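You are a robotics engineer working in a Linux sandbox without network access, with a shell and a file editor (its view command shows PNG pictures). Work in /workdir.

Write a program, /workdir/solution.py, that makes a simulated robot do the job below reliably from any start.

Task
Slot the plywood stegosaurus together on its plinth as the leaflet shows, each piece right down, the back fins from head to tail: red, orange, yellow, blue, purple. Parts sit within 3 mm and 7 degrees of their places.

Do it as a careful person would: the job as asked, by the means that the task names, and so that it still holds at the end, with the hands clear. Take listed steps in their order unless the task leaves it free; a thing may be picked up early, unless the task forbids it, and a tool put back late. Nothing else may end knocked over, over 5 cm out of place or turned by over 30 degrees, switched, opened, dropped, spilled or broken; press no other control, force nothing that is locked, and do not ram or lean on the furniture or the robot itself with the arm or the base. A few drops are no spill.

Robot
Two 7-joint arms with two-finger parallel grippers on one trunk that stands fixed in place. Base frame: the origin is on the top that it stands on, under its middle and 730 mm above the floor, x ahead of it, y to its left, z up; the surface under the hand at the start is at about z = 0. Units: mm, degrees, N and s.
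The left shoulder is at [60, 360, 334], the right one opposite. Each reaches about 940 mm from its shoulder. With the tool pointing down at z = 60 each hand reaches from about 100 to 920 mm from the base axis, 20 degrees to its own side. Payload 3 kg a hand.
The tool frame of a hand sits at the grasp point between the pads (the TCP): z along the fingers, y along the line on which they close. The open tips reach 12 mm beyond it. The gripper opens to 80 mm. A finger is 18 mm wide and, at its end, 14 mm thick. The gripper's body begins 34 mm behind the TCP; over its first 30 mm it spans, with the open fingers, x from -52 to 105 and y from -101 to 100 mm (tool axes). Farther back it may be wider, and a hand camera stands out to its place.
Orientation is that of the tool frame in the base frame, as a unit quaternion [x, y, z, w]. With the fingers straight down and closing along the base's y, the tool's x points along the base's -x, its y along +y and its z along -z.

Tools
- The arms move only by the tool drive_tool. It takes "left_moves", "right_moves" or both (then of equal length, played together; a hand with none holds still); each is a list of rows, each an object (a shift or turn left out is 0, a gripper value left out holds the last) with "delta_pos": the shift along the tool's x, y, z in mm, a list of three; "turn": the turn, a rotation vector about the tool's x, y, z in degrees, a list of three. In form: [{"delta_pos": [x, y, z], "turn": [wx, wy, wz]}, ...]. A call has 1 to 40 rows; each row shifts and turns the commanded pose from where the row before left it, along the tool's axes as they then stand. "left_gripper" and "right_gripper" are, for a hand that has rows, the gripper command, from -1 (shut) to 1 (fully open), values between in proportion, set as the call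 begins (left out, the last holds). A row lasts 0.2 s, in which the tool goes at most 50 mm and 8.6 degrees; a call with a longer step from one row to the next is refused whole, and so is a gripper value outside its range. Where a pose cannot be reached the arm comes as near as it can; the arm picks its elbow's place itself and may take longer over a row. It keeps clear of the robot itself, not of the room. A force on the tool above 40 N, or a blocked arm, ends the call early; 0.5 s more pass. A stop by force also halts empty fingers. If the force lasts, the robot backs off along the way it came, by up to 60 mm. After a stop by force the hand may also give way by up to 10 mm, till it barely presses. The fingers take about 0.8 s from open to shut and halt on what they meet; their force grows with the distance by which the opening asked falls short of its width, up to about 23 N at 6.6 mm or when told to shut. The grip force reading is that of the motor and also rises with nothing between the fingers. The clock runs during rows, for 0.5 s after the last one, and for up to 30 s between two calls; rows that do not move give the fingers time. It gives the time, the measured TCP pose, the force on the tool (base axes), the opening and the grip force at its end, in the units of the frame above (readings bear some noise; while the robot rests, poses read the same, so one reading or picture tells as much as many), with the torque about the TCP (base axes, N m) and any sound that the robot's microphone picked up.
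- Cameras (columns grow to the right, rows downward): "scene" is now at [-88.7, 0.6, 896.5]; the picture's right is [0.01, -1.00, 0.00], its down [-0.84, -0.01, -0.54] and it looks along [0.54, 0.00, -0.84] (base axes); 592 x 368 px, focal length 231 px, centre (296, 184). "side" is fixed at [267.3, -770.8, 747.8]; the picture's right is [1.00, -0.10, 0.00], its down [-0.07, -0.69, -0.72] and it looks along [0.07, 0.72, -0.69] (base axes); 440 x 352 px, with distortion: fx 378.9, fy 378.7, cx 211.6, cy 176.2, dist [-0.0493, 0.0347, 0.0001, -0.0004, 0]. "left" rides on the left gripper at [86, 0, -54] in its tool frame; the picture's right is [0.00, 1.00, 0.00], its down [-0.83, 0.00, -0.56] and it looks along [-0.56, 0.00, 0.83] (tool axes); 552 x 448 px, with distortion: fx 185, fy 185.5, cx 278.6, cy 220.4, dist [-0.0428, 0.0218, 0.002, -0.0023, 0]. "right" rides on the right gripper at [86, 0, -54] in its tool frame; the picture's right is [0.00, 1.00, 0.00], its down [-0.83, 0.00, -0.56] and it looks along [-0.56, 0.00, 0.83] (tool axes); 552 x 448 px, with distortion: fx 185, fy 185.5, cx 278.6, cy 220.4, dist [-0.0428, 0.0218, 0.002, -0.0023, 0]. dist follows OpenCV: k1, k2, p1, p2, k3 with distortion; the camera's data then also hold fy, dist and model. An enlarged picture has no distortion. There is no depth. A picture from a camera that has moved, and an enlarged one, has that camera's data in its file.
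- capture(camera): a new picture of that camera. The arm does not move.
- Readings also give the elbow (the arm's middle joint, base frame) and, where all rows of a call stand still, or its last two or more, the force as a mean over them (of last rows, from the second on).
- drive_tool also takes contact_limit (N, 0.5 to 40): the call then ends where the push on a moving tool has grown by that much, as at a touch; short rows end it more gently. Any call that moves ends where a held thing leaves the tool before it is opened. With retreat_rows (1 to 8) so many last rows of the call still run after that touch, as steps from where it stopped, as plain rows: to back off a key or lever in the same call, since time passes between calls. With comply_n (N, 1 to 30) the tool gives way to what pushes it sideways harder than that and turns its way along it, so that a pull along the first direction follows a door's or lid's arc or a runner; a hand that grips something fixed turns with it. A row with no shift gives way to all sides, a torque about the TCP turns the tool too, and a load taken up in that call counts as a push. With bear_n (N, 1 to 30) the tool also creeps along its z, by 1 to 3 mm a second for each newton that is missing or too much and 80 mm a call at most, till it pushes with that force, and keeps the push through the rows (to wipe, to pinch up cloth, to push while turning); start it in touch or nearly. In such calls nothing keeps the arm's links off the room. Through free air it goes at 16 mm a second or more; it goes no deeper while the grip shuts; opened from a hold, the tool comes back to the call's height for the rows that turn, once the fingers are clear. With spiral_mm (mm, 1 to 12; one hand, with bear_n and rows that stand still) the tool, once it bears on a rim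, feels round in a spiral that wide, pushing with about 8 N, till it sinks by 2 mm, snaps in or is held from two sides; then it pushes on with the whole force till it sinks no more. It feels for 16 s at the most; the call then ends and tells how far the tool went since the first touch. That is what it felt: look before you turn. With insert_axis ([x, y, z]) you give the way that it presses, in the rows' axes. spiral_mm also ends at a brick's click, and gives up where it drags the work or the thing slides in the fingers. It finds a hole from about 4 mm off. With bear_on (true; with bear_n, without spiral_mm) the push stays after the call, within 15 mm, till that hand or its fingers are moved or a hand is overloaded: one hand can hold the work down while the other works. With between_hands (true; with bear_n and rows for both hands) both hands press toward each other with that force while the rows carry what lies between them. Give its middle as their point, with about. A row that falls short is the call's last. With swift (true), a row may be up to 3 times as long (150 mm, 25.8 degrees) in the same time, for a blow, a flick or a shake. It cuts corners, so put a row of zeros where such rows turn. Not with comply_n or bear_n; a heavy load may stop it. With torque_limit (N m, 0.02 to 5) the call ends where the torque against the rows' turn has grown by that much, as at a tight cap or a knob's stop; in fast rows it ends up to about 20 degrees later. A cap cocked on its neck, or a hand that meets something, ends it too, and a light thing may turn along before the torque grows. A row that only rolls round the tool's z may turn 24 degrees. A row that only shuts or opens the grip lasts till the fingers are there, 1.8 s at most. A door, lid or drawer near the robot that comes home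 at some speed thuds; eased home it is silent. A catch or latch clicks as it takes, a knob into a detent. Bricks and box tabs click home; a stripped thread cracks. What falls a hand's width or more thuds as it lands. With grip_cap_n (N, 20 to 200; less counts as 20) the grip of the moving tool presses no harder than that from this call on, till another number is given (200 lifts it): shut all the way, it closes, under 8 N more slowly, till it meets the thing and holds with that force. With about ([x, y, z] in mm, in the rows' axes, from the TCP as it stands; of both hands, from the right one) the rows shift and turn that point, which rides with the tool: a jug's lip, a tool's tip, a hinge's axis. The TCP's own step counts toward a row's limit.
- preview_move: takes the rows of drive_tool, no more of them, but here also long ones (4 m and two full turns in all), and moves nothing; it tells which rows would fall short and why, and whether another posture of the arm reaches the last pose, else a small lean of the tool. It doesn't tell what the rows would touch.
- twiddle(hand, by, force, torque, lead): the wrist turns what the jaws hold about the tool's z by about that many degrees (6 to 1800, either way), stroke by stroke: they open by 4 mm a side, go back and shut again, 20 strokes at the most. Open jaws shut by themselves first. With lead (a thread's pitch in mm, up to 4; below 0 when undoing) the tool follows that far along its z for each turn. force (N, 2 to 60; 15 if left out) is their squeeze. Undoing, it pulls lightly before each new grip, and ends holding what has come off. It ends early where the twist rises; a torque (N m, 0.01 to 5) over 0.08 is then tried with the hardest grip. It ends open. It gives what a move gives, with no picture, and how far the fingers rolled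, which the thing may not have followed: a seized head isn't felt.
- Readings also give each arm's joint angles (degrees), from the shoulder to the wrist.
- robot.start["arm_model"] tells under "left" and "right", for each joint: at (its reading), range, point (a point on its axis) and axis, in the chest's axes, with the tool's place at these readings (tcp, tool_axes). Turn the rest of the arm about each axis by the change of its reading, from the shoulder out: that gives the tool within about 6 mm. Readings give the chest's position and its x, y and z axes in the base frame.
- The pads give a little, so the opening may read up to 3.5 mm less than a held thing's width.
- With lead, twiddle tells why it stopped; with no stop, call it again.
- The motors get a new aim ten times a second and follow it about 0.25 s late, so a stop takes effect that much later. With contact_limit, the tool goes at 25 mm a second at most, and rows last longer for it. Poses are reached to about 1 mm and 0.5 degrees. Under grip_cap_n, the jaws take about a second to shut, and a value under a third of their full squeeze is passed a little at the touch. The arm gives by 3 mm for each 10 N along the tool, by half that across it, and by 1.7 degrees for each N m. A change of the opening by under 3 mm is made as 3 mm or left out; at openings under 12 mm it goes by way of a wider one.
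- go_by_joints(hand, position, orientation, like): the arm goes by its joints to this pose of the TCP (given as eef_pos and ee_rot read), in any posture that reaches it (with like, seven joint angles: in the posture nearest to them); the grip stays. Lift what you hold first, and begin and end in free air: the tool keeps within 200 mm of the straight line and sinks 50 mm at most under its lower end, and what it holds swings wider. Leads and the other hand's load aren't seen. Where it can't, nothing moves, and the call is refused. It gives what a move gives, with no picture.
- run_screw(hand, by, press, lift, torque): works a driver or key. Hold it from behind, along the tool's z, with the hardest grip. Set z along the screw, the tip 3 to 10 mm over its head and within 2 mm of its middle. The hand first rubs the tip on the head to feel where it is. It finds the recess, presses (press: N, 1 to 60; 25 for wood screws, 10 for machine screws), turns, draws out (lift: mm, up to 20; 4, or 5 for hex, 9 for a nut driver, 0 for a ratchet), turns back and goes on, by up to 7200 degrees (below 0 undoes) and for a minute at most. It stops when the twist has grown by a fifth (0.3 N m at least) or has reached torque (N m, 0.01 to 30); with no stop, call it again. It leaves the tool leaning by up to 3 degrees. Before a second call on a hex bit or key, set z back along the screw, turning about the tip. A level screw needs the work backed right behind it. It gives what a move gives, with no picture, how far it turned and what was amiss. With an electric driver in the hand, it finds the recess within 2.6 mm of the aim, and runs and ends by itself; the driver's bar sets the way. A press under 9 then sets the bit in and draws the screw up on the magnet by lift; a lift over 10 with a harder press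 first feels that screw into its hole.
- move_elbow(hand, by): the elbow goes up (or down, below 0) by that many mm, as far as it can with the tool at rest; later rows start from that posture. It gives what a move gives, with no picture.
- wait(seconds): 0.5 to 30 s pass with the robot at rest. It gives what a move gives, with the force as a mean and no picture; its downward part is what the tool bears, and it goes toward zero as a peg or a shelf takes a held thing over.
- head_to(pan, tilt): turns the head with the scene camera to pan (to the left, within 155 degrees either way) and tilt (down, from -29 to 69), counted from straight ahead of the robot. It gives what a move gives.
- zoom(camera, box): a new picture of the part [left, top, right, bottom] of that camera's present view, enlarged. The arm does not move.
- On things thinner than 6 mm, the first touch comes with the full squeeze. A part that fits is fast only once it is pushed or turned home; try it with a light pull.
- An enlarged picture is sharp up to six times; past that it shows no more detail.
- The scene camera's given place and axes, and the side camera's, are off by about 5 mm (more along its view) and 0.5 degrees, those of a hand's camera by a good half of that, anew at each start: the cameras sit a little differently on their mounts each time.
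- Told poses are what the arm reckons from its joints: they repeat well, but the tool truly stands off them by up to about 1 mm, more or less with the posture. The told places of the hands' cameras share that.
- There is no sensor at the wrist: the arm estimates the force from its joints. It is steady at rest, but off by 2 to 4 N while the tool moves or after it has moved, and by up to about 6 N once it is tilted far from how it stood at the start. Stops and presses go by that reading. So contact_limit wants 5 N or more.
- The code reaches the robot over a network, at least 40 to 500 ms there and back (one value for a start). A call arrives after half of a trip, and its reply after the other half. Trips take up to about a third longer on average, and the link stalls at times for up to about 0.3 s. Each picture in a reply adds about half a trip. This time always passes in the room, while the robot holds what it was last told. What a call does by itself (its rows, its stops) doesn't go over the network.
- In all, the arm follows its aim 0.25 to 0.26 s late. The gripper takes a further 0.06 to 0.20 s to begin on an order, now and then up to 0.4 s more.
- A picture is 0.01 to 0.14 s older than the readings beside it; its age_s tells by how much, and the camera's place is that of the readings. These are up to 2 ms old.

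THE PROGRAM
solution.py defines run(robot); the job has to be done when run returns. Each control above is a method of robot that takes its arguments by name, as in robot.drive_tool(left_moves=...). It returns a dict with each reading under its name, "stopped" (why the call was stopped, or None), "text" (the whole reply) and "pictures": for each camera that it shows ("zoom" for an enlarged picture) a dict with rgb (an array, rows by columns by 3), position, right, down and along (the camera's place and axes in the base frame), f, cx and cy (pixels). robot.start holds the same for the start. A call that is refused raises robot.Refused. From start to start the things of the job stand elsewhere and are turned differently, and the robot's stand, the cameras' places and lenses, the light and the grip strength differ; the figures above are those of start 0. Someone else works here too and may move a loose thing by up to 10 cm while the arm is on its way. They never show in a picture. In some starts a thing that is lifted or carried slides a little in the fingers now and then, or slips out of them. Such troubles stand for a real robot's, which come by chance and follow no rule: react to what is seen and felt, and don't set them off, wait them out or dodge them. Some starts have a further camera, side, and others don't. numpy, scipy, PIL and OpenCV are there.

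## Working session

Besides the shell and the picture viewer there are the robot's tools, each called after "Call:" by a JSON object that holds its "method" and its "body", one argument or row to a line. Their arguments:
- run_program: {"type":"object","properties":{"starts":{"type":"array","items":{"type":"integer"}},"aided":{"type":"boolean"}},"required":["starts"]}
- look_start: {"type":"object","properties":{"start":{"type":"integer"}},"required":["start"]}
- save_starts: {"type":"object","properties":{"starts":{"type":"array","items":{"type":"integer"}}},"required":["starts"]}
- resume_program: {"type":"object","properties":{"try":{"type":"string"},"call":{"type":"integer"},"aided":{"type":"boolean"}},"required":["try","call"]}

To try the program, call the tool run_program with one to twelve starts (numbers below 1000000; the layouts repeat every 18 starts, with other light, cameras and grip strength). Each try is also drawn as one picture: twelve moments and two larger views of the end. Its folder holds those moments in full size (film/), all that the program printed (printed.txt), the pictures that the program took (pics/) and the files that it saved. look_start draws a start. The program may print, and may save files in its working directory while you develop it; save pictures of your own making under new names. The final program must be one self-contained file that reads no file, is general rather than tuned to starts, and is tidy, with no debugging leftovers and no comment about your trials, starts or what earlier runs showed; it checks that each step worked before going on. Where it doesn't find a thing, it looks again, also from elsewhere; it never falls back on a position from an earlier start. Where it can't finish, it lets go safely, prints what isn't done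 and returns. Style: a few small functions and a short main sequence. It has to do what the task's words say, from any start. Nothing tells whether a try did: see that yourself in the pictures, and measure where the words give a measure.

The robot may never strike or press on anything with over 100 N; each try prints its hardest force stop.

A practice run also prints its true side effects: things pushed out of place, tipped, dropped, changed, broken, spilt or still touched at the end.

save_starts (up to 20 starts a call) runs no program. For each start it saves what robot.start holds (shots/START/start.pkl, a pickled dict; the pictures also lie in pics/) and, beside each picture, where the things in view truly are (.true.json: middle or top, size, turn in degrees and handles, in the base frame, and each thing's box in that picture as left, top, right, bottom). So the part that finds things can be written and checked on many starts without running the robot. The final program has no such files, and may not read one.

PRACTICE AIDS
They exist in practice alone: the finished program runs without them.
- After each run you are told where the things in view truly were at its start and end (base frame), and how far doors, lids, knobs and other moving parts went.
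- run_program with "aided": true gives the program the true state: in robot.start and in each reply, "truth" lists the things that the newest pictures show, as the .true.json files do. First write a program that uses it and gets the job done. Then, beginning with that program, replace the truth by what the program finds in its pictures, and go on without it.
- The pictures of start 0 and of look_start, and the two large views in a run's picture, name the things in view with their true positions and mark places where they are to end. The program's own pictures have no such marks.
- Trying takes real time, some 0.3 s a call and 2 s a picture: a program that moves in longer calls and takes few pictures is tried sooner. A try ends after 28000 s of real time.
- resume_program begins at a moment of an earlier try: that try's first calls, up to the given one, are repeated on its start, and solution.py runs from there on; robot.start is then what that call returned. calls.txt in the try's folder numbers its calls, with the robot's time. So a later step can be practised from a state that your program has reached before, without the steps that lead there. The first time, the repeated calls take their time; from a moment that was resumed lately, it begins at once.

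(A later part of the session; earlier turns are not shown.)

Call:
{"method": "run_program", "body": {
  "starts": [0,5,6,10,14,16],
  "aided": true
}}

```text
start 0: the program ran to its end; ended at 62 s after 52 calls; force stops 0; side effects: none; picture: runs/006_start0/film.png
truly, at the start (base frame, mm): leg piece middle [231.0, 245.0, 62.0], turned 16.0 degrees; leg piece middle [246.0, 191.0, 62.0], turned 16.0 degrees; stegosaurus body middle [426.0, 14.0, 57.0], turned -83.0 degrees; red back fin middle [321.0, -295.0, 38.0], turned 17.0 degrees; orange back fin middle [359.0, -421.0, 42.0], turned 17.0 degrees; yellow back fin middle [333.0, -337.0, 46.0], turned 17.0 degrees; blue back fin middle [308.0, -252.0, 44.0], turned 17.0 degrees; purple back fin middle [346.0, -379.0, 40.0], turned 17.0 degrees; stegosaurus leaflet middle [597.0, 265.0, 133.0], turned -94.0 degrees; fin rack middle [333.0, -337.0, 12.0], turned -73.0 degrees; body rack middle [426.0, 16.0, 12.0], turned 7.0 degrees
truly, at the end (base frame, mm): leg piece middle [231.0, 245.0, 62.0], turned 16.0 degrees; leg piece middle [246.0, 191.0, 62.0], turned 16.0 degrees; stegosaurus body middle [426.0, 14.0, 57.0], turned -83.0 degrees; red back fin middle [321.0, -295.0, 38.0], turned 17.0 degrees; orange back fin middle [359.0, -421.0, 42.0], turned 17.0 degrees; yellow back fin middle [333.0, -337.0, 46.0], turned 17.0 degrees; blue back fin middle [308.0, -252.0, 44.0], turned 17.0 degrees; purple back fin middle [346.0, -379.0, 40.0], turned 17.0 degrees; letter p type block middle [340.0, -830.0, 12.0], turned -90.0 degrees; letter o type block middle [240.0, -830.0, 12.0], turned -90.0 degrees; star type block middle [140.0, -830.0, 12.0], turned -90.0 degrees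; fin rack middle [333.0, -337.0, 12.0], turned -73.0 degrees; letter d type block middle [340.0, -905.0, 12.0], turned -90.0 degrees; star type block middle [240.0, -905.0, 12.0], turned -90.0 degrees
left [320. 620. 340.] 0.0 [ 2. -0. -1. -0. -1.  0.  1.] [-0.8  0.3 -0.2]
right [ 320. -620.  340.] 0.0 [ 1. -0. -1.  0. -1. -0.  1.] [-0.4 -0.1 -0.6]
left [310.   0. 180.] 0.0 [ 1.  1. -2.  0. -2. -1.  1.] [-0.1  0.1  0.2]
left [290.  20. 180.] 0.2 [ 0.  1. -0.  0. -1. -0.  1.] [ 0.4 -0.2 -0.5]
left [290. -20. 180.] 0.3 [ 1.  2. -1. -0. -3. -0.  3.] [ 0.6 -0.4  0.3]
left [320.   0. 180.] 0.0 [ 2. -1. -2.  0.  1.  0. -1.] [ 0.1 -0.   0.1]
left [270.   0. 180.] 0.5 [ 0.  1. -1. -0. -2.  0.  1.] [ 0.1 -0.1 -0.5]
left [380. 300. 260.] 0.0 [-0. -0.  0.  0.  0. -0.  0.] [-0.1  0.  -0.3]
left [320. 620. 340.] 0.0 [ 2.  0. -1. -0. -1.  0.  1.] [ 0.9 -1.   0. ]
right [310.   0. 180.] 0.0 [ 1.  1. -1.  0. -2. -0.  1.] [-0.7  0.2  0. ]
right [290.  20. 180.] 0.0 [ 1.  2. -2.  0. -3. -1.  2.] [-0.3 -0.2 -0.4]
right [290. -20. 180.] 0.5 [ 1.  1. -1.  0. -1. -0.  1.] [-0.5  0.   0.1]
right [320.   0. 180.] 0.0 [ 1. -0. -1. -0.  0.  0. -0.] [0.7 0.1 0.3]
right [270.   0. 180.] 0.3 [ 1.  0. -1. -0. -2.  0.  1.] [-0.2 -0.2  0.1]
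right [ 380. -300.  260.] 0.0 [-0. -0. -0.  0.  0. -0.  0.] [ 0.   0.  -0.2]
right [ 320. -620.  340.] 0.0 [ 2. -0. -1.  0. -1.  0.  1.] [-0.2  0.8 -0.1]

start 5: the program ran to its end; ended at 75 s after 52 calls; force stops 0; side effects: none; picture: runs/006_start5/film.png
truly, at the start (base frame, mm): leg piece middle [374.0, 354.0, 62.0], turned -13.0 degrees; leg piece middle [362.0, 300.0, 62.0], turned -13.0 degrees; stegosaurus body middle [439.0, 36.0, 57.0], turned -90.0 degrees; red back fin middle [349.0, -234.0, 38.0], turned 33.0 degrees; orange back fin middle [421.0, -345.0, 42.0], turned 33.0 degrees; yellow back fin middle [373.0, -271.0, 46.0], turned 33.0 degrees; blue back fin middle [325.0, -197.0, 44.0], turned 33.0 degrees; purple back fin middle [397.0, -308.0, 40.0], turned 33.0 degrees; stegosaurus leaflet middle [585.0, 399.0, 133.0], turned -85.0 degrees; fin rack middle [373.0, -271.0, 12.0], turned -57.0 degrees; leg rack middle [368.0, 327.0, 12.0], turned -103.0 degrees; body rack middle [439.0, 39.0, 12.0], turned 0.0 degrees
truly, at the end (base frame, mm): leg piece middle [374.0, 354.0, 62.0], turned -13.0 degrees; leg piece middle [362.0, 300.0, 62.0], turned -13.0 degrees; stegosaurus body middle [439.0, 36.0, 57.0], turned -90.0 degrees; red back fin middle [349.0, -234.0, 38.0], turned 33.0 degrees; orange back fin middle [421.0, -345.0, 42.0], turned 33.0 degrees; yellow back fin middle [373.0, -271.0, 46.0], turned 33.0 degrees; blue back fin middle [325.0, -197.0, 44.0], turned 33.0 degrees; purple back fin middle [397.0, -308.0, 40.0], turned 33.0 degrees; letter p type block middle [340.0, -730.0, 12.0], turned -90.0 degrees; letter o type block middle [240.0, -730.0, 12.0], turned -90.0 degrees; letter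 d type block middle [340.0, -805.0, 12.0], turned -90.0 degrees; star type block middle [240.0, -805.0, 12.0], turned -90.0 degrees; star type block middle [140.0, -730.0, 12.0], turned -90.0 degrees; letter t type block middle [140.0, -805.0, 12.0], turned -90.0 degrees; letter n type block middle [340.0, -880.0, 12.0], turned -90.0 degrees; stegosaurus leaflet middle [585.0, 399.0, 133.0], turned -85.0 degrees
left [320. 620. 340.] 0.0 [ 2. -0. -1.  0. -1.  0.  1.] [-0.3  0.2  0.1]
right [ 320. -620.  340.] 0.0 [ 2. -0. -1. -0. -1.  0.  1.] [0.  0.7 0.4]
left [310.   0. 180.] 0.0 [ 1.  1. -1.  0. -2. -1.  2.] [ 0.   0.  -0.1]
left [290.  20. 180.] 0.3 [ 0.  0. -0.  0. -1. -0.  1.] [-0.6 -0.1  0. ]
left [290. -20. 180.] 0.3 [ 1.  2. -1.  0. -3. -1.  2.] [ 0.5  0.1 -0.2]
left [320.   0. 180.] 0.0 [ 2. -1. -2. -0.  1.  0. -1.] [ 0.4 -0.3 -0.3]
left [270.   0. 180.] 0.0 [-0. -0.  0. -0. -0.  0.  0.] [-0.9  0.3  0. ]
left [380. 300. 260.] 0.0 [ 0.  0. -0. -0.  0. -0. -0.] [ 0.5 -0.1 -0.3]
left [320. 620. 340.] 0.0 [ 2.  0. -2. -0. -1.  0.  1.] [-0.3  0.4 -0.3]
right [310.   0. 180.] 0.0 [ 1.  1. -1.  0. -2. -0.  1.] [-0.8  0.   0.3]
right [290.  20. 180.] 0.0 [ 1.  2. -1.  0. -3. -0.  2.] [-0.2 -0.5 -0.2]
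right [290. -20. 180.] 0.5 [ 0.  0. -1.  0. -1. -0.  0.] [-0.1  0.  -0.4]
right [320.   0. 180.] 0.0 [ 1. -1. -1. -0.  1.  0. -1.] [ 0.6 -0.7 -0.3]
right [270.   0. 180.] 0.3 [-0. -0.  0.  0.  0. -0. -0.] [ 0.1 -0.   0.1]
right [ 380. -300.  260.] 0.0 [-0. -0.  0.  0.  0. -0. -0.] [-0.3  0.   0.1]
right [ 320. -620.  340.] 0.0 [ 1. -0. -2. -0. -1.  0.  0.] [-0.4  0.   0.3]

start 6: the program ran to its end; ended at 75 s after 52 calls; force stops 0; side effects: none; picture: runs/006_start6/film.png
truly, at the start (base frame, mm): leg piece middle [309.0, 113.0, 62.0], turned 10.0 degrees; leg piece middle [319.0, 58.0, 62.0], turned 10.0 degrees; stegosaurus body middle [409.0, -97.0, 57.0], turned -90.0 degrees; red back fin middle [216.0, -433.0, 38.0], turned -18.0 degrees; orange back fin middle [176.0, -559.0, 42.0], turned -18.0 degrees; yellow back fin middle [203.0, -475.0, 46.0], turned -18.0 degrees; blue back fin middle [229.0, -391.0, 44.0], turned -18.0 degrees; purple back fin middle [189.0, -517.0, 40.0], turned -18.0 degrees; stegosaurus leaflet middle [594.0, 84.0, 133.0], turned -93.0 degrees; body rack middle [409.0, -94.0, 12.0], turned 0.0 degrees; star type block middle [140.0, -930.0, 12.0], turned -90.0 degrees; letter o type block middle [240.0, -930.0, 12.0], turned -90.0 degrees; letter t type block middle [140.0, -1005.0, 12.0], turned -90.0 degrees; star type block middle [240.0, -1005.0, 12.0], turned -90.0 degrees; leg rack middle [314.0, 86.0, 12.0], turned -80.0 degrees; slate plinth middle [290.0, -150.0, 15.0], turned -90.0 degrees
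truly, at the end (base frame, mm): leg piece middle [309.0, 113.0, 62.0], turned 10.0 degrees; leg piece middle [319.0, 58.0, 62.0], turned 10.0 degrees; stegosaurus body middle [409.0, -97.0, 57.0], turned -90.0 degrees; red back fin middle [216.0, -433.0, 38.0], turned -18.0 degrees; orange back fin middle [176.0, -559.0, 42.0], turned -18.0 degrees; yellow back fin middle [203.0, -475.0, 46.0], turned -18.0 degrees; blue back fin middle [229.0, -391.0, 44.0], turned -18.0 degrees; purple back fin middle [189.0, -517.0, 40.0], turned -18.0 degrees; fin rack middle [203.0, -475.0, 12.0], turned -108.0 degrees
left [320. 620. 340.] 0.0 [ 1. -0. -1.  0. -1. -0.  1.] [-0.3  0.1  0. ]
right [ 320. -620.  340.] 0.0 [ 2.  0. -2.  0. -1. -0.  1.] [ 0.6  0.2 -0.1]
left [310.   0. 180.] 0.0 [ 1.  1. -1. -0. -2. -0.  2.] [ 0.2 -0.2  0.2]
left [290.  20. 180.] 0.2 [ 0.  0. -0. -0. -1. -0.  1.] [-0.2  0.1 -0.3]
left [290. -20. 180.] 0.3 [ 1.  2. -1.  0. -3. -1.  2.] [ 0.4  0.  -0.2]
left [320.   0. 180.] 0.0 [ 2. -1. -2. -0.  1.  0. -1.] [-0.5 -0.4  0.2]
left [270.   0. 180.] 0.0 [-0. -0.  0.  0.  0. -0. -0.] [-1.1  0.2 -0.3]
left [380. 300. 260.] 0.0 [-0. -0.  0. -0.  0. -0. -0.] [ 0.4 -0.2 -0.3]
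left [320. 620. 340.] 0.0 [ 2. -0. -1.  0. -1. -0.  1.] [0.  0.5 0.3]
right [310.   0. 180.] 0.0 [ 1.  1. -1.  0. -1.  0.  1.] [-0.1 -0.4  0.1]
right [290.  20. 180.] 0.0 [ 2.  2. -2.  0. -3. -1.  2.] [-0.2 -0.9 -0.2]
right [290. -20. 180.] 0.4 [ 0.  0. -0.  0. -0. -0.  0.] [-0.5  0.2 -0.3]
right [320.   0. 180.] 0.0 [ 1. -1. -1.  0.  1. -0. -1.] [0.5 0.1 0.5]
right [270.   0. 180.] 0.2 [ 1.  0. -1.  0. -2. -0.  2.] [-0.4  0.3  0.3]
right [ 380. -300.  260.] 0.0 [ 0. -0. -0.  0.  0. -0. -0.] [-0.2 -0.3 -0.3]
right [ 320. -620.  340.] 0.0 [ 1. -0. -1. -0. -1.  0.  0.] [0.  0.5 0.1]

start 10: the program ran to its end; ended at 63 s after 52 calls; force stops 0; side effects: none; picture: runs/006_start10/film.png
truly, at the start (base frame, mm): leg piece middle [181.0, 146.0, 62.0], turned -30.0 degrees; leg piece middle [154.0, 98.0, 62.0], turned -30.0 degrees; stegosaurus body middle [431.0, -216.0, 57.0], turned -89.0 degrees; red back fin middle [264.0, -373.0, 38.0], turned -2.0 degrees; orange back fin middle [260.0, -505.0, 42.0], turned -2.0 degrees; yellow back fin middle [263.0, -417.0, 46.0], turned -2.0 degrees; blue back fin middle [265.0, -329.0, 44.0], turned -2.0 degrees; purple back fin middle [261.0, -461.0, 40.0], turned -2.0 degrees; fin rack middle [263.0, -417.0, 12.0], turned -92.0 degrees; stegosaurus leaflet middle [580.0, 179.0, 133.0], turned -95.0 degrees; body rack middle [431.0, -213.0, 12.0], turned 1.0 degrees; slate plinth middle [290.0, -150.0, 15.0], turned -90.0 degrees
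truly, at the end (base frame, mm): leg piece middle [181.0, 146.0, 62.0], turned -30.0 degrees; leg piece middle [154.0, 98.0, 62.0], turned -30.0 degrees; stegosaurus body middle [431.0, -216.0, 57.0], turned -89.0 degrees; red back fin middle [264.0, -373.0, 38.0], turned -2.0 degrees; orange back fin middle [260.0, -505.0, 42.0], turned -2.0 degrees; yellow back fin middle [263.0, -417.0, 46.0], turned -2.0 degrees; blue back fin middle [265.0, -329.0, 44.0], turned -2.0 degrees; purple back fin middle [261.0, -461.0, 40.0], turned -2.0 degrees; fin rack middle [263.0, -417.0, 12.0], turned -92.0 degrees
left [320. 620. 340.] 0.0 [ 1. -0. -1.  0. -1.  0.  1.] [-0.5 -1.2  0.2]
right [ 320. -620.  340.] 0.0 [ 0.  0. -0. -0. -0.  0. -0.] [-0.1 -0.4  0.1]
left [310.   0. 180.] 0.0 [ 2.  1. -2.  0. -2. -1.  1.] [-0.5  0.3 -0.1]
left [290.  20. 180.] 0.2 [ 1.  1. -1.  0. -1. -1.  1.] [ 0.2  0.8 -0.2]
left [290. -20. 180.] 0.3 [ 1.  2. -2.  0. -3. -1.  2.] [ 0.1  0.6 -0.2]
left [320.   0. 180.] 0.0 [ 2. -1. -2.  0.  1.  0. -1.] [-0.3  0.6  0.2]
left [270.   0. 180.] 0.4 [-0. -0.  0.  0. -0.  0.  0.] [-0.8  0.7 -0.4]
left [380. 300. 260.] 0.0 [-0. -0. -0.  0.  0. -0. -0.] [-0.1  0.4 -0.2]
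left [320. 620. 340.] 0.0 [ 1. -0. -1.  0. -1. -0.  1.] [-0.1 -0.2  0. ]
right [310.   0. 180.] 0.0 [ 1.  1. -1.  0. -2. -0.  2.] [-0.5  0.2 -0.4]
right [290.  20. 180.] 0.0 [ 2.  2. -2.  0. -3. -1.  2.] [-0.4 -0.3 -0.6]
right [290. -20. 180.] 0.4 [ 1.  1. -1.  0. -0. -0.  0.] [-0.4  0.1 -0.5]
right [320.   0. 180.] 0.0 [ 1. -1. -1. -0.  1.  0. -0.] [0.4 0.4 0. ]
right [270.   0. 180.] 0.2 [ 0. -0. -0.  0.  1. -0. -1.] [ 0.3 -0.7 -0.1]
right [ 380. -300.  260.] 0.0 [-0.  0. -0. -0.  0.  0. -0.] [ 0.1 -0.1 -0.1]
right [ 320. -620.  340.] 0.0 [ 2. -0. -2.  0. -1.  0.  0.] [-0.8 -0.1 -0.1]

start 14: the program ran to its end; ended at 66 s after 52 calls; force stops 0; side effects: none; picture: runs/006_start14/film.png
truly, at the start (base frame, mm): leg piece middle [213.0, 215.0, 62.0], turned 23.0 degrees; leg piece middle [235.0, 163.0, 62.0], turned 23.0 degrees; stegosaurus body middle [402.0, -75.0, 57.0], turned -91.0 degrees; red back fin middle [278.0, -332.0, 38.0], turned 6.0 degrees; orange back fin middle [292.0, -464.0, 42.0], turned 6.0 degrees; yellow back fin middle [283.0, -376.0, 46.0], turned 6.0 degrees; blue back fin middle [273.0, -289.0, 44.0], turned 6.0 degrees; purple back fin middle [288.0, -420.0, 40.0], turned 6.0 degrees; fin rack middle [283.0, -376.0, 12.0], turned -84.0 degrees; stegosaurus leaflet middle [572.0, 282.0, 133.0], turned -92.0 degrees; body rack middle [402.0, -73.0, 12.0], turned -1.0 degrees; slate plinth middle [290.0, -50.0, 15.0], turned -90.0 degrees
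truly, at the end (base frame, mm): leg piece middle [213.0, 215.0, 62.0], turned 23.0 degrees; leg piece middle [235.0, 163.0, 62.0], turned 23.0 degrees; stegosaurus body middle [402.0, -75.0, 57.0], turned -91.0 degrees; red back fin middle [278.0, -332.0, 38.0], turned 6.0 degrees; orange back fin middle [292.0, -464.0, 42.0], turned 6.0 degrees; yellow back fin middle [283.0, -376.0, 46.0], turned 6.0 degrees; blue back fin middle [273.0, -289.0, 44.0], turned 6.0 degrees; purple back fin middle [288.0, -420.0, 40.0], turned 6.0 degrees; letter p type block middle [340.0, -830.0, 12.0], turned -90.0 degrees; letter o type block middle [240.0, -830.0, 12.0], turned -90.0 degrees; fin rack middle [283.0, -376.0, 12.0], turned -84.0 degrees; star type block middle [140.0, -830.0, 12.0], turned -90.0 degrees; letter d type block middle [340.0, -905.0, 12.0], turned -90.0 degrees; star type block middle [240.0, -905.0, 12.0], turned -90.0 degrees
left [320. 620. 340.] 0.0 [ 1. -0. -1. -0. -1.  0.  1.] [-0.7  0.1  0.1]
right [ 320. -620.  340.] 0.0 [ 1. -0. -1. -0. -1. -0.  1.] [0.3 0.4 0.3]
left [310.   0. 180.] 0.0 [ 1.  1. -1.  0. -2. -0.  1.] [-0.4 -0.7  0.1]
left [290.  20. 180.] 0.3 [ 0.  1. -0.  0. -1. -0.  1.] [ 0.2  0.1 -0.5]
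left [290. -20. 180.] 0.3 [ 1.  2. -1.  0. -3. -1.  2.] [ 0.3 -0.5  0. ]
left [320.   0. 180.] 0.0 [ 2. -1. -2.  0.  2. -0. -1.] [-0.2  0.2  0.3]
left [270.   0. 180.] 0.4 [ 0.  0. -1. -0. -2.  0.  1.] [-0.2  0.7 -0.5]
left [380. 300. 260.] 0.0 [ 0. -0. -0.  0. -0. -0.  0.] [-0.5  0.3  0.2]
left [320. 620. 340.] 0.0 [ 2.  0. -1.  0. -1. -0.  1.] [ 1.3 -0.1 -0.5]
right [310.   0. 180.] 0.0 [ 1.  1. -1.  0. -2. -1.  2.] [-0.4  1.   0.2]
right [290.  20. 180.] 0.0 [ 1.  2. -1.  0. -3. -1.  2.] [ 0.  -0.3 -0.3]
right [290. -20. 180.] 0.5 [ 1.  0. -1.  0. -1. -0.  0.] [ 0.1 -0.4  0.4]
right [320.   0. 180.] 0.0 [ 1. -0. -1. -0.  1.  0. -1.] [ 0.1 -0.3 -0.1]
right [270.   0. 180.] 0.4 [ 1.  0. -1.  0. -2.  0.  1.] [-0.5 -0.6 -0.1]
right [ 380. -300.  260.] 0.0 [-0.  0.  0. -0.  0.  0. -0.] [ 0.2 -0.1  0. ]
right [ 320. -620.  340.] 0.0 [ 1. -0. -1.  0. -1. -0.  1.] [-0.1  0.4 -0.2]

start 16: the program ran to its end; ended at 70 s after 52 calls; force stops 0; side effects: none; picture: runs/006_start16/film.png
truly, at the start (base frame, mm): leg piece middle [307.0, 352.0, 62.0], turned -10.0 degrees; leg piece middle [297.0, 296.0, 62.0], turned -10.0 degrees; stegosaurus body middle [429.0, 39.0, 57.0], turned -94.0 degrees; red back fin middle [278.0, -126.0, 38.0], turned -10.0 degrees; orange back fin middle [255.0, -256.0, 42.0], turned -10.0 degrees; yellow back fin middle [271.0, -169.0, 46.0], turned -10.0 degrees; blue back fin middle [286.0, -83.0, 44.0], turned -10.0 degrees; purple back fin middle [263.0, -213.0, 40.0], turned -10.0 degrees; stegosaurus leaflet middle [575.0, 352.0, 133.0], turned -89.0 degrees; body rack middle [429.0, 42.0, 12.0], turned -4.0 degrees; leg rack middle [302.0, 324.0, 12.0], turned -100.0 degrees; slate plinth middle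 [290.0, 100.0, 15.0], turned -90.0 degrees; fin rack middle [271.0, -169.0, 12.0], turned -100.0 degrees
truly, at the end (base frame, mm): leg piece middle [307.0, 352.0, 62.0], turned -10.0 degrees; leg piece middle [297.0, 296.0, 62.0], turned -10.0 degrees; stegosaurus body middle [429.0, 39.0, 57.0], turned -94.0 degrees; red back fin middle [278.0, -126.0, 38.0], turned -10.0 degrees; orange back fin middle [255.0, -256.0, 42.0], turned -10.0 degrees; yellow back fin middle [271.0, -169.0, 46.0], turned -10.0 degrees; blue back fin middle [286.0, -83.0, 44.0], turned -10.0 degrees; purple back fin middle [263.0, -213.0, 40.0], turned -10.0 degrees; letter p type block middle [340.0, -680.0, 12.0], turned -90.0 degrees; letter o type block middle [240.0, -680.0, 12.0], turned -90.0 degrees; letter d type block middle [340.0, -755.0, 12.0], turned -90.0 degrees; star type block middle [240.0, -755.0, 12.0], turned -90.0 degrees; star type block middle [140.0, -680.0, 12.0], turned -90.0 degrees; letter n type block middle [340.0, -830.0, 12.0], turned -90.0 degrees; letter u type block middle [240.0, -830.0, 12.0], turned -90.0 degrees; letter t type block middle [140.0, -755.0, 12.0], turned -90.0 degrees
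left [320. 620. 340.] 0.0 [ 2.  0. -1. -0. -1.  0.  1.] [ 0.8  0.  -0.3]
right [ 320. -620.  340.] 0.0 [ 2. -0. -1.  0. -1. -0.  1.] [-0.3 -0.2  0. ]
left [310.   0. 180.] 0.0 [ 1.  1. -1. -0. -3. -1.  2.] [ 0.  -1.   0.3]
left [290.  20. 180.] 0.2 [ 0.  1. -1.  0. -1. -0.  1.] [ 0.6 -0.5  0.2]
left [290. -20. 180.] 0.3 [ 1.  2. -1.  0. -3. -0.  2.] [-0.1  0.3  0.2]
left [320.   0. 180.] 0.0 [ 2. -1. -2. -0.  1.  0. -1.] [-0.1 -0.4 -0.5]
left [270.   0. 180.] 0.0 [ 0. -0.  0.  0.  0. -0. -0.] [-0.2  0.6  0.1]
left [380. 300. 260.] 0.0 [-0.  0.  0. -0.  0.  0. -0.] [ 0.1 -0.1  0. ]
left [320. 620. 340.] 0.0 [ 1. -0. -1.  0. -1. -0.  1.] [ 0.4 -0.6 -0.8]
right [310.   0. 180.] 0.0 [ 2.  2. -2.  0. -3. -0.  2.] [-0.3 -0.1  0. ]
right [290.  20. 180.] 0.0 [ 1.  2. -2.  0. -3. -0.  2.] [-0.2 -0.5  0. ]
right [290. -20. 180.] 0.4 [ 1.  1. -1.  0. -1. -0.  1.] [-0.1 -0.7 -0.2]
right [320.   0. 180.] 0.0 [ 1. -1. -1. -0.  1. -0. -1.] [ 0.6  0.1 -0.3]
right [270.   0. 180.] 0.3 [-0. -0.  0.  0. -1. -0.  1.] [ 0.  -0.2 -0.4]
right [ 380. -300.  260.] 0.0 [-0.  0. -0. -0. -0.  0.  0.] [ 0.6 -0.4  0.2]
right [ 320. -620.  340.] 0.0 [ 1. -0. -1. -0. -1.  0.  0.] [0.2 0.3 0.4]
```

```bash
cd /workdir; python3 -c "
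import pickle,cv2,numpy as np
rows=[]
for s in (0,5,6,10,16):
    D=pickle.load(open(f'runs/006_start{s}/data.pkl','rb'))
    rows.append(np.hstack([cv2.resize(D[k]['rgb'][...,::-1],(380,280),interpolation=cv2.INTER_AREA) for k in ('s0','s2','leftpad','leftpl3','rightover')]))
cv2.imwrite('pics/m.png',np.vstack(rows))
"
```

```text
(no output)
```

View /workdir/pics/m.png

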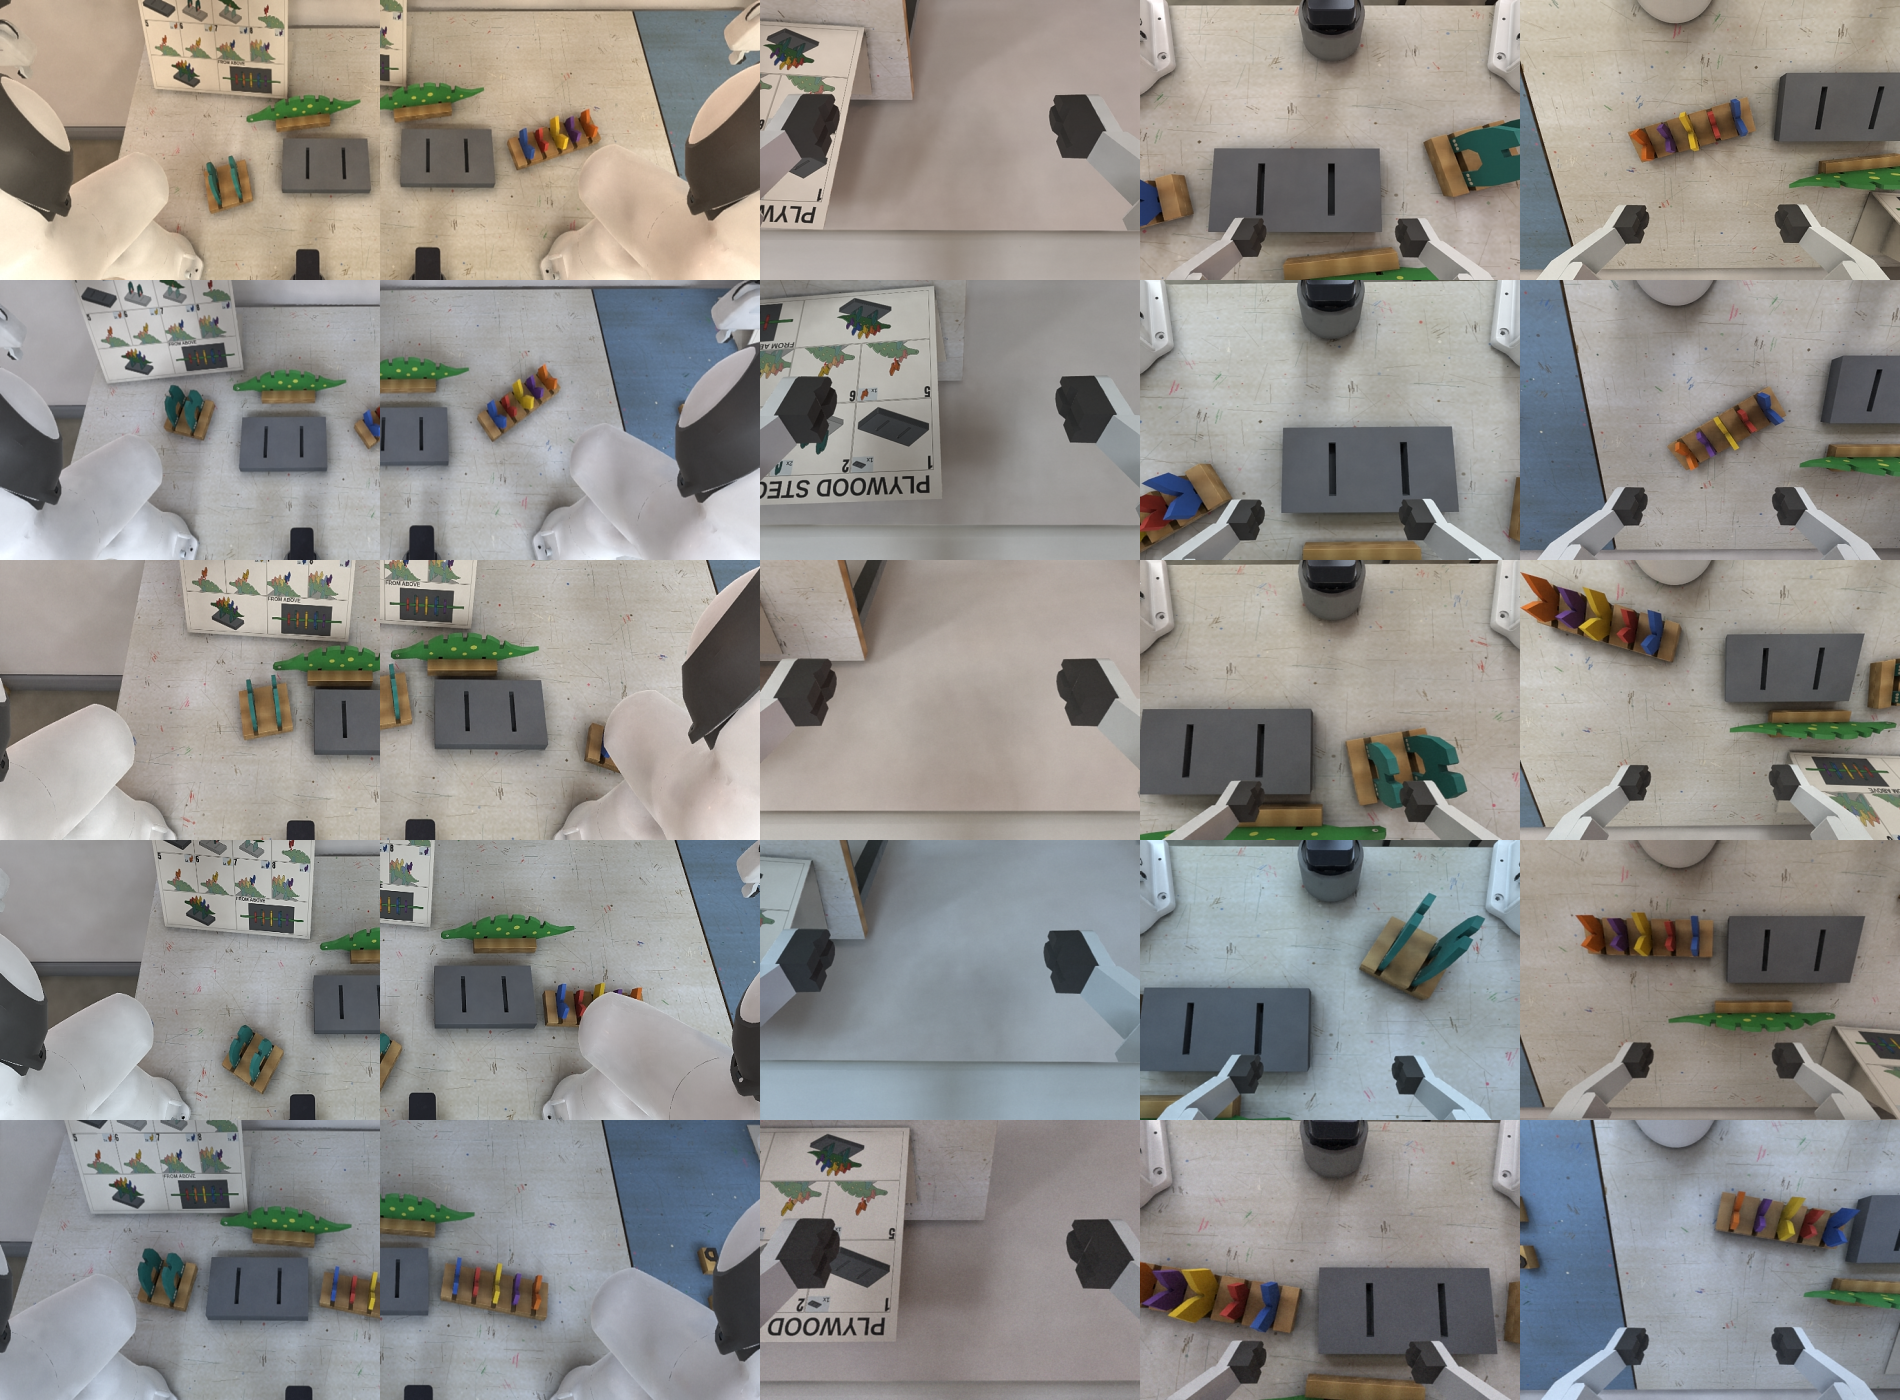

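```bash
cd /workdir; cat > dev/t_col.py <<'EOF'
import pickle,cv2,numpy as np,glob
def white(rgb):
    p=rgb.reshape(-1,3).astype(float); p=p[(p.min(1)>90)&(p.max(1)<245)&(p.min(1)>.6*p.max(1))]
    w=np.median(p/p.mean(1,keepdims=True),0); return w
rows=[]
for s in (0,5,6,10,14,16):
    D=pickle.load(open(f'runs/006_start{s}/data.pkl','rb')); row=[]
    for cam,ks in(('scene',['s0','s1','s2']),('left',[f'leftpl{k}' for k in range(5)]+['leftover']),('right',[f'rightpl{k}' for k in range(5)]+['rightover'])):
        w=white(D['start']['pictures'][cam]['rgb']); print(s,cam,w.round(3),[ (white(D[k]['rgb'])/w).round(2)[[0,2]].tolist() for k in ks[:3]])
        Hs=np.zeros((100,360))
        for k in ks:
            im=cv2.GaussianBlur(D[k]['rgb'].astype(np.float32),(0,0),.8)/w.astype(np.float32)
            h=cv2.cvtColor(im/255,cv2.COLOR_RGB2HSV); g=cv2.morphologyEx(im,cv2.MORPH_GRADIENT,np.ones((3,3))).max(2); m=(g<14)&(h[...,2]>.12)
            Hs+=np.histogram2d(h[...,1][m],(h[...,0][m]+30)%360,bins=(100,360),range=((0,1),(0,360)))[0]
        im=cv2.applyColorMap((np.clip(np.log1p(Hs)/5,0,1)*255).astype(np.uint8),cv2.COLORMAP_INFERNO)[::-1]
        im=cv2.resize(im,(630,200),interpolation=0)
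        for hh in range(0,331,30): im[::4,int((hh+30)*1.75)%630]=255; cv2.putText(im,str(hh),(int((hh+30)*1.75),10),0,.35,(255,255,255))
        for ss in(.2,.4,.6,.8): im[int(200-ss*200),::4]=255
        row.append(im)
    rows.append(np.hstack(row))
cv2.imwrite('pics/m.png',np.vstack(rows))
EOF
python3 dev/t_col.py
```

```text
0 scene [1.123 1.006 0.873] [[1.0, 1.0], [1.0, 0.99], [1.0, 0.99]]
0 left [1.061 0.996 0.943] [[0.99, 1.01], [1.0, 0.99], [1.0, 1.0]]
0 right [1.064 1.008 0.93 ] [[1.0, 0.99], [1.01, 0.98], [1.0, 0.99]]
5 scene [0.997 0.992 1.011] [[1.0, 1.0], [1.0, 0.99], [1.0, 1.0]]
5 left [1.011 1.006 0.981] [[0.99, 1.01], [1.0, 1.0], [0.99, 1.0]]
5 right [1.025 0.995 0.983] [[1.0, 1.0], [1.0, 0.99], [1.0, 1.0]]
6 scene [1.037 1.002 0.963] [[1.0, 1.0], [1.0, 1.0], [1.0, 1.0]]
6 left [1.046 1.004 0.95 ] [[1.0, 1.0], [1.0, 0.99], [1.0, 1.0]]
6 right [1.017 1.009 0.976] [[1.02, 0.98], [1.02, 0.97], [1.02, 0.97]]
10 scene [0.995 1.002 1.004] [[1.01, 0.99], [1.0, 0.99], [1.0, 0.99]]
10 left [0.92  1.013 1.067] [[1.0, 1.0], [1.0, 0.99], [1.0, 1.0]]
10 right [1.046 1.    0.955] [[1.02, 0.98], [1.02, 0.98], [1.02, 0.98]]
14 scene [0.978 0.987 1.036] [[1.0, 1.0], [1.0, 1.0], [1.0, 1.0]]
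14 left [0.953 0.989 1.058] [[0.99, 1.0], [1.01, 0.99], [1.0, 1.0]]
14 right [0.998 1.011 0.993] [[1.0, 0.99], [1.01, 0.98], [1.0, 0.99]]
16 scene [0.964 0.994 1.044] [[1.01, 0.99], [1.0, 0.99], [1.01, 0.99]]
16 left [1.031 0.989 0.978] [[1.0, 1.0], [1.0, 0.99], [1.0, 1.0]]
16 right [0.947 0.991 1.063] [[1.0, 0.99], [1.01, 0.99], [1.0, 0.99]]
```

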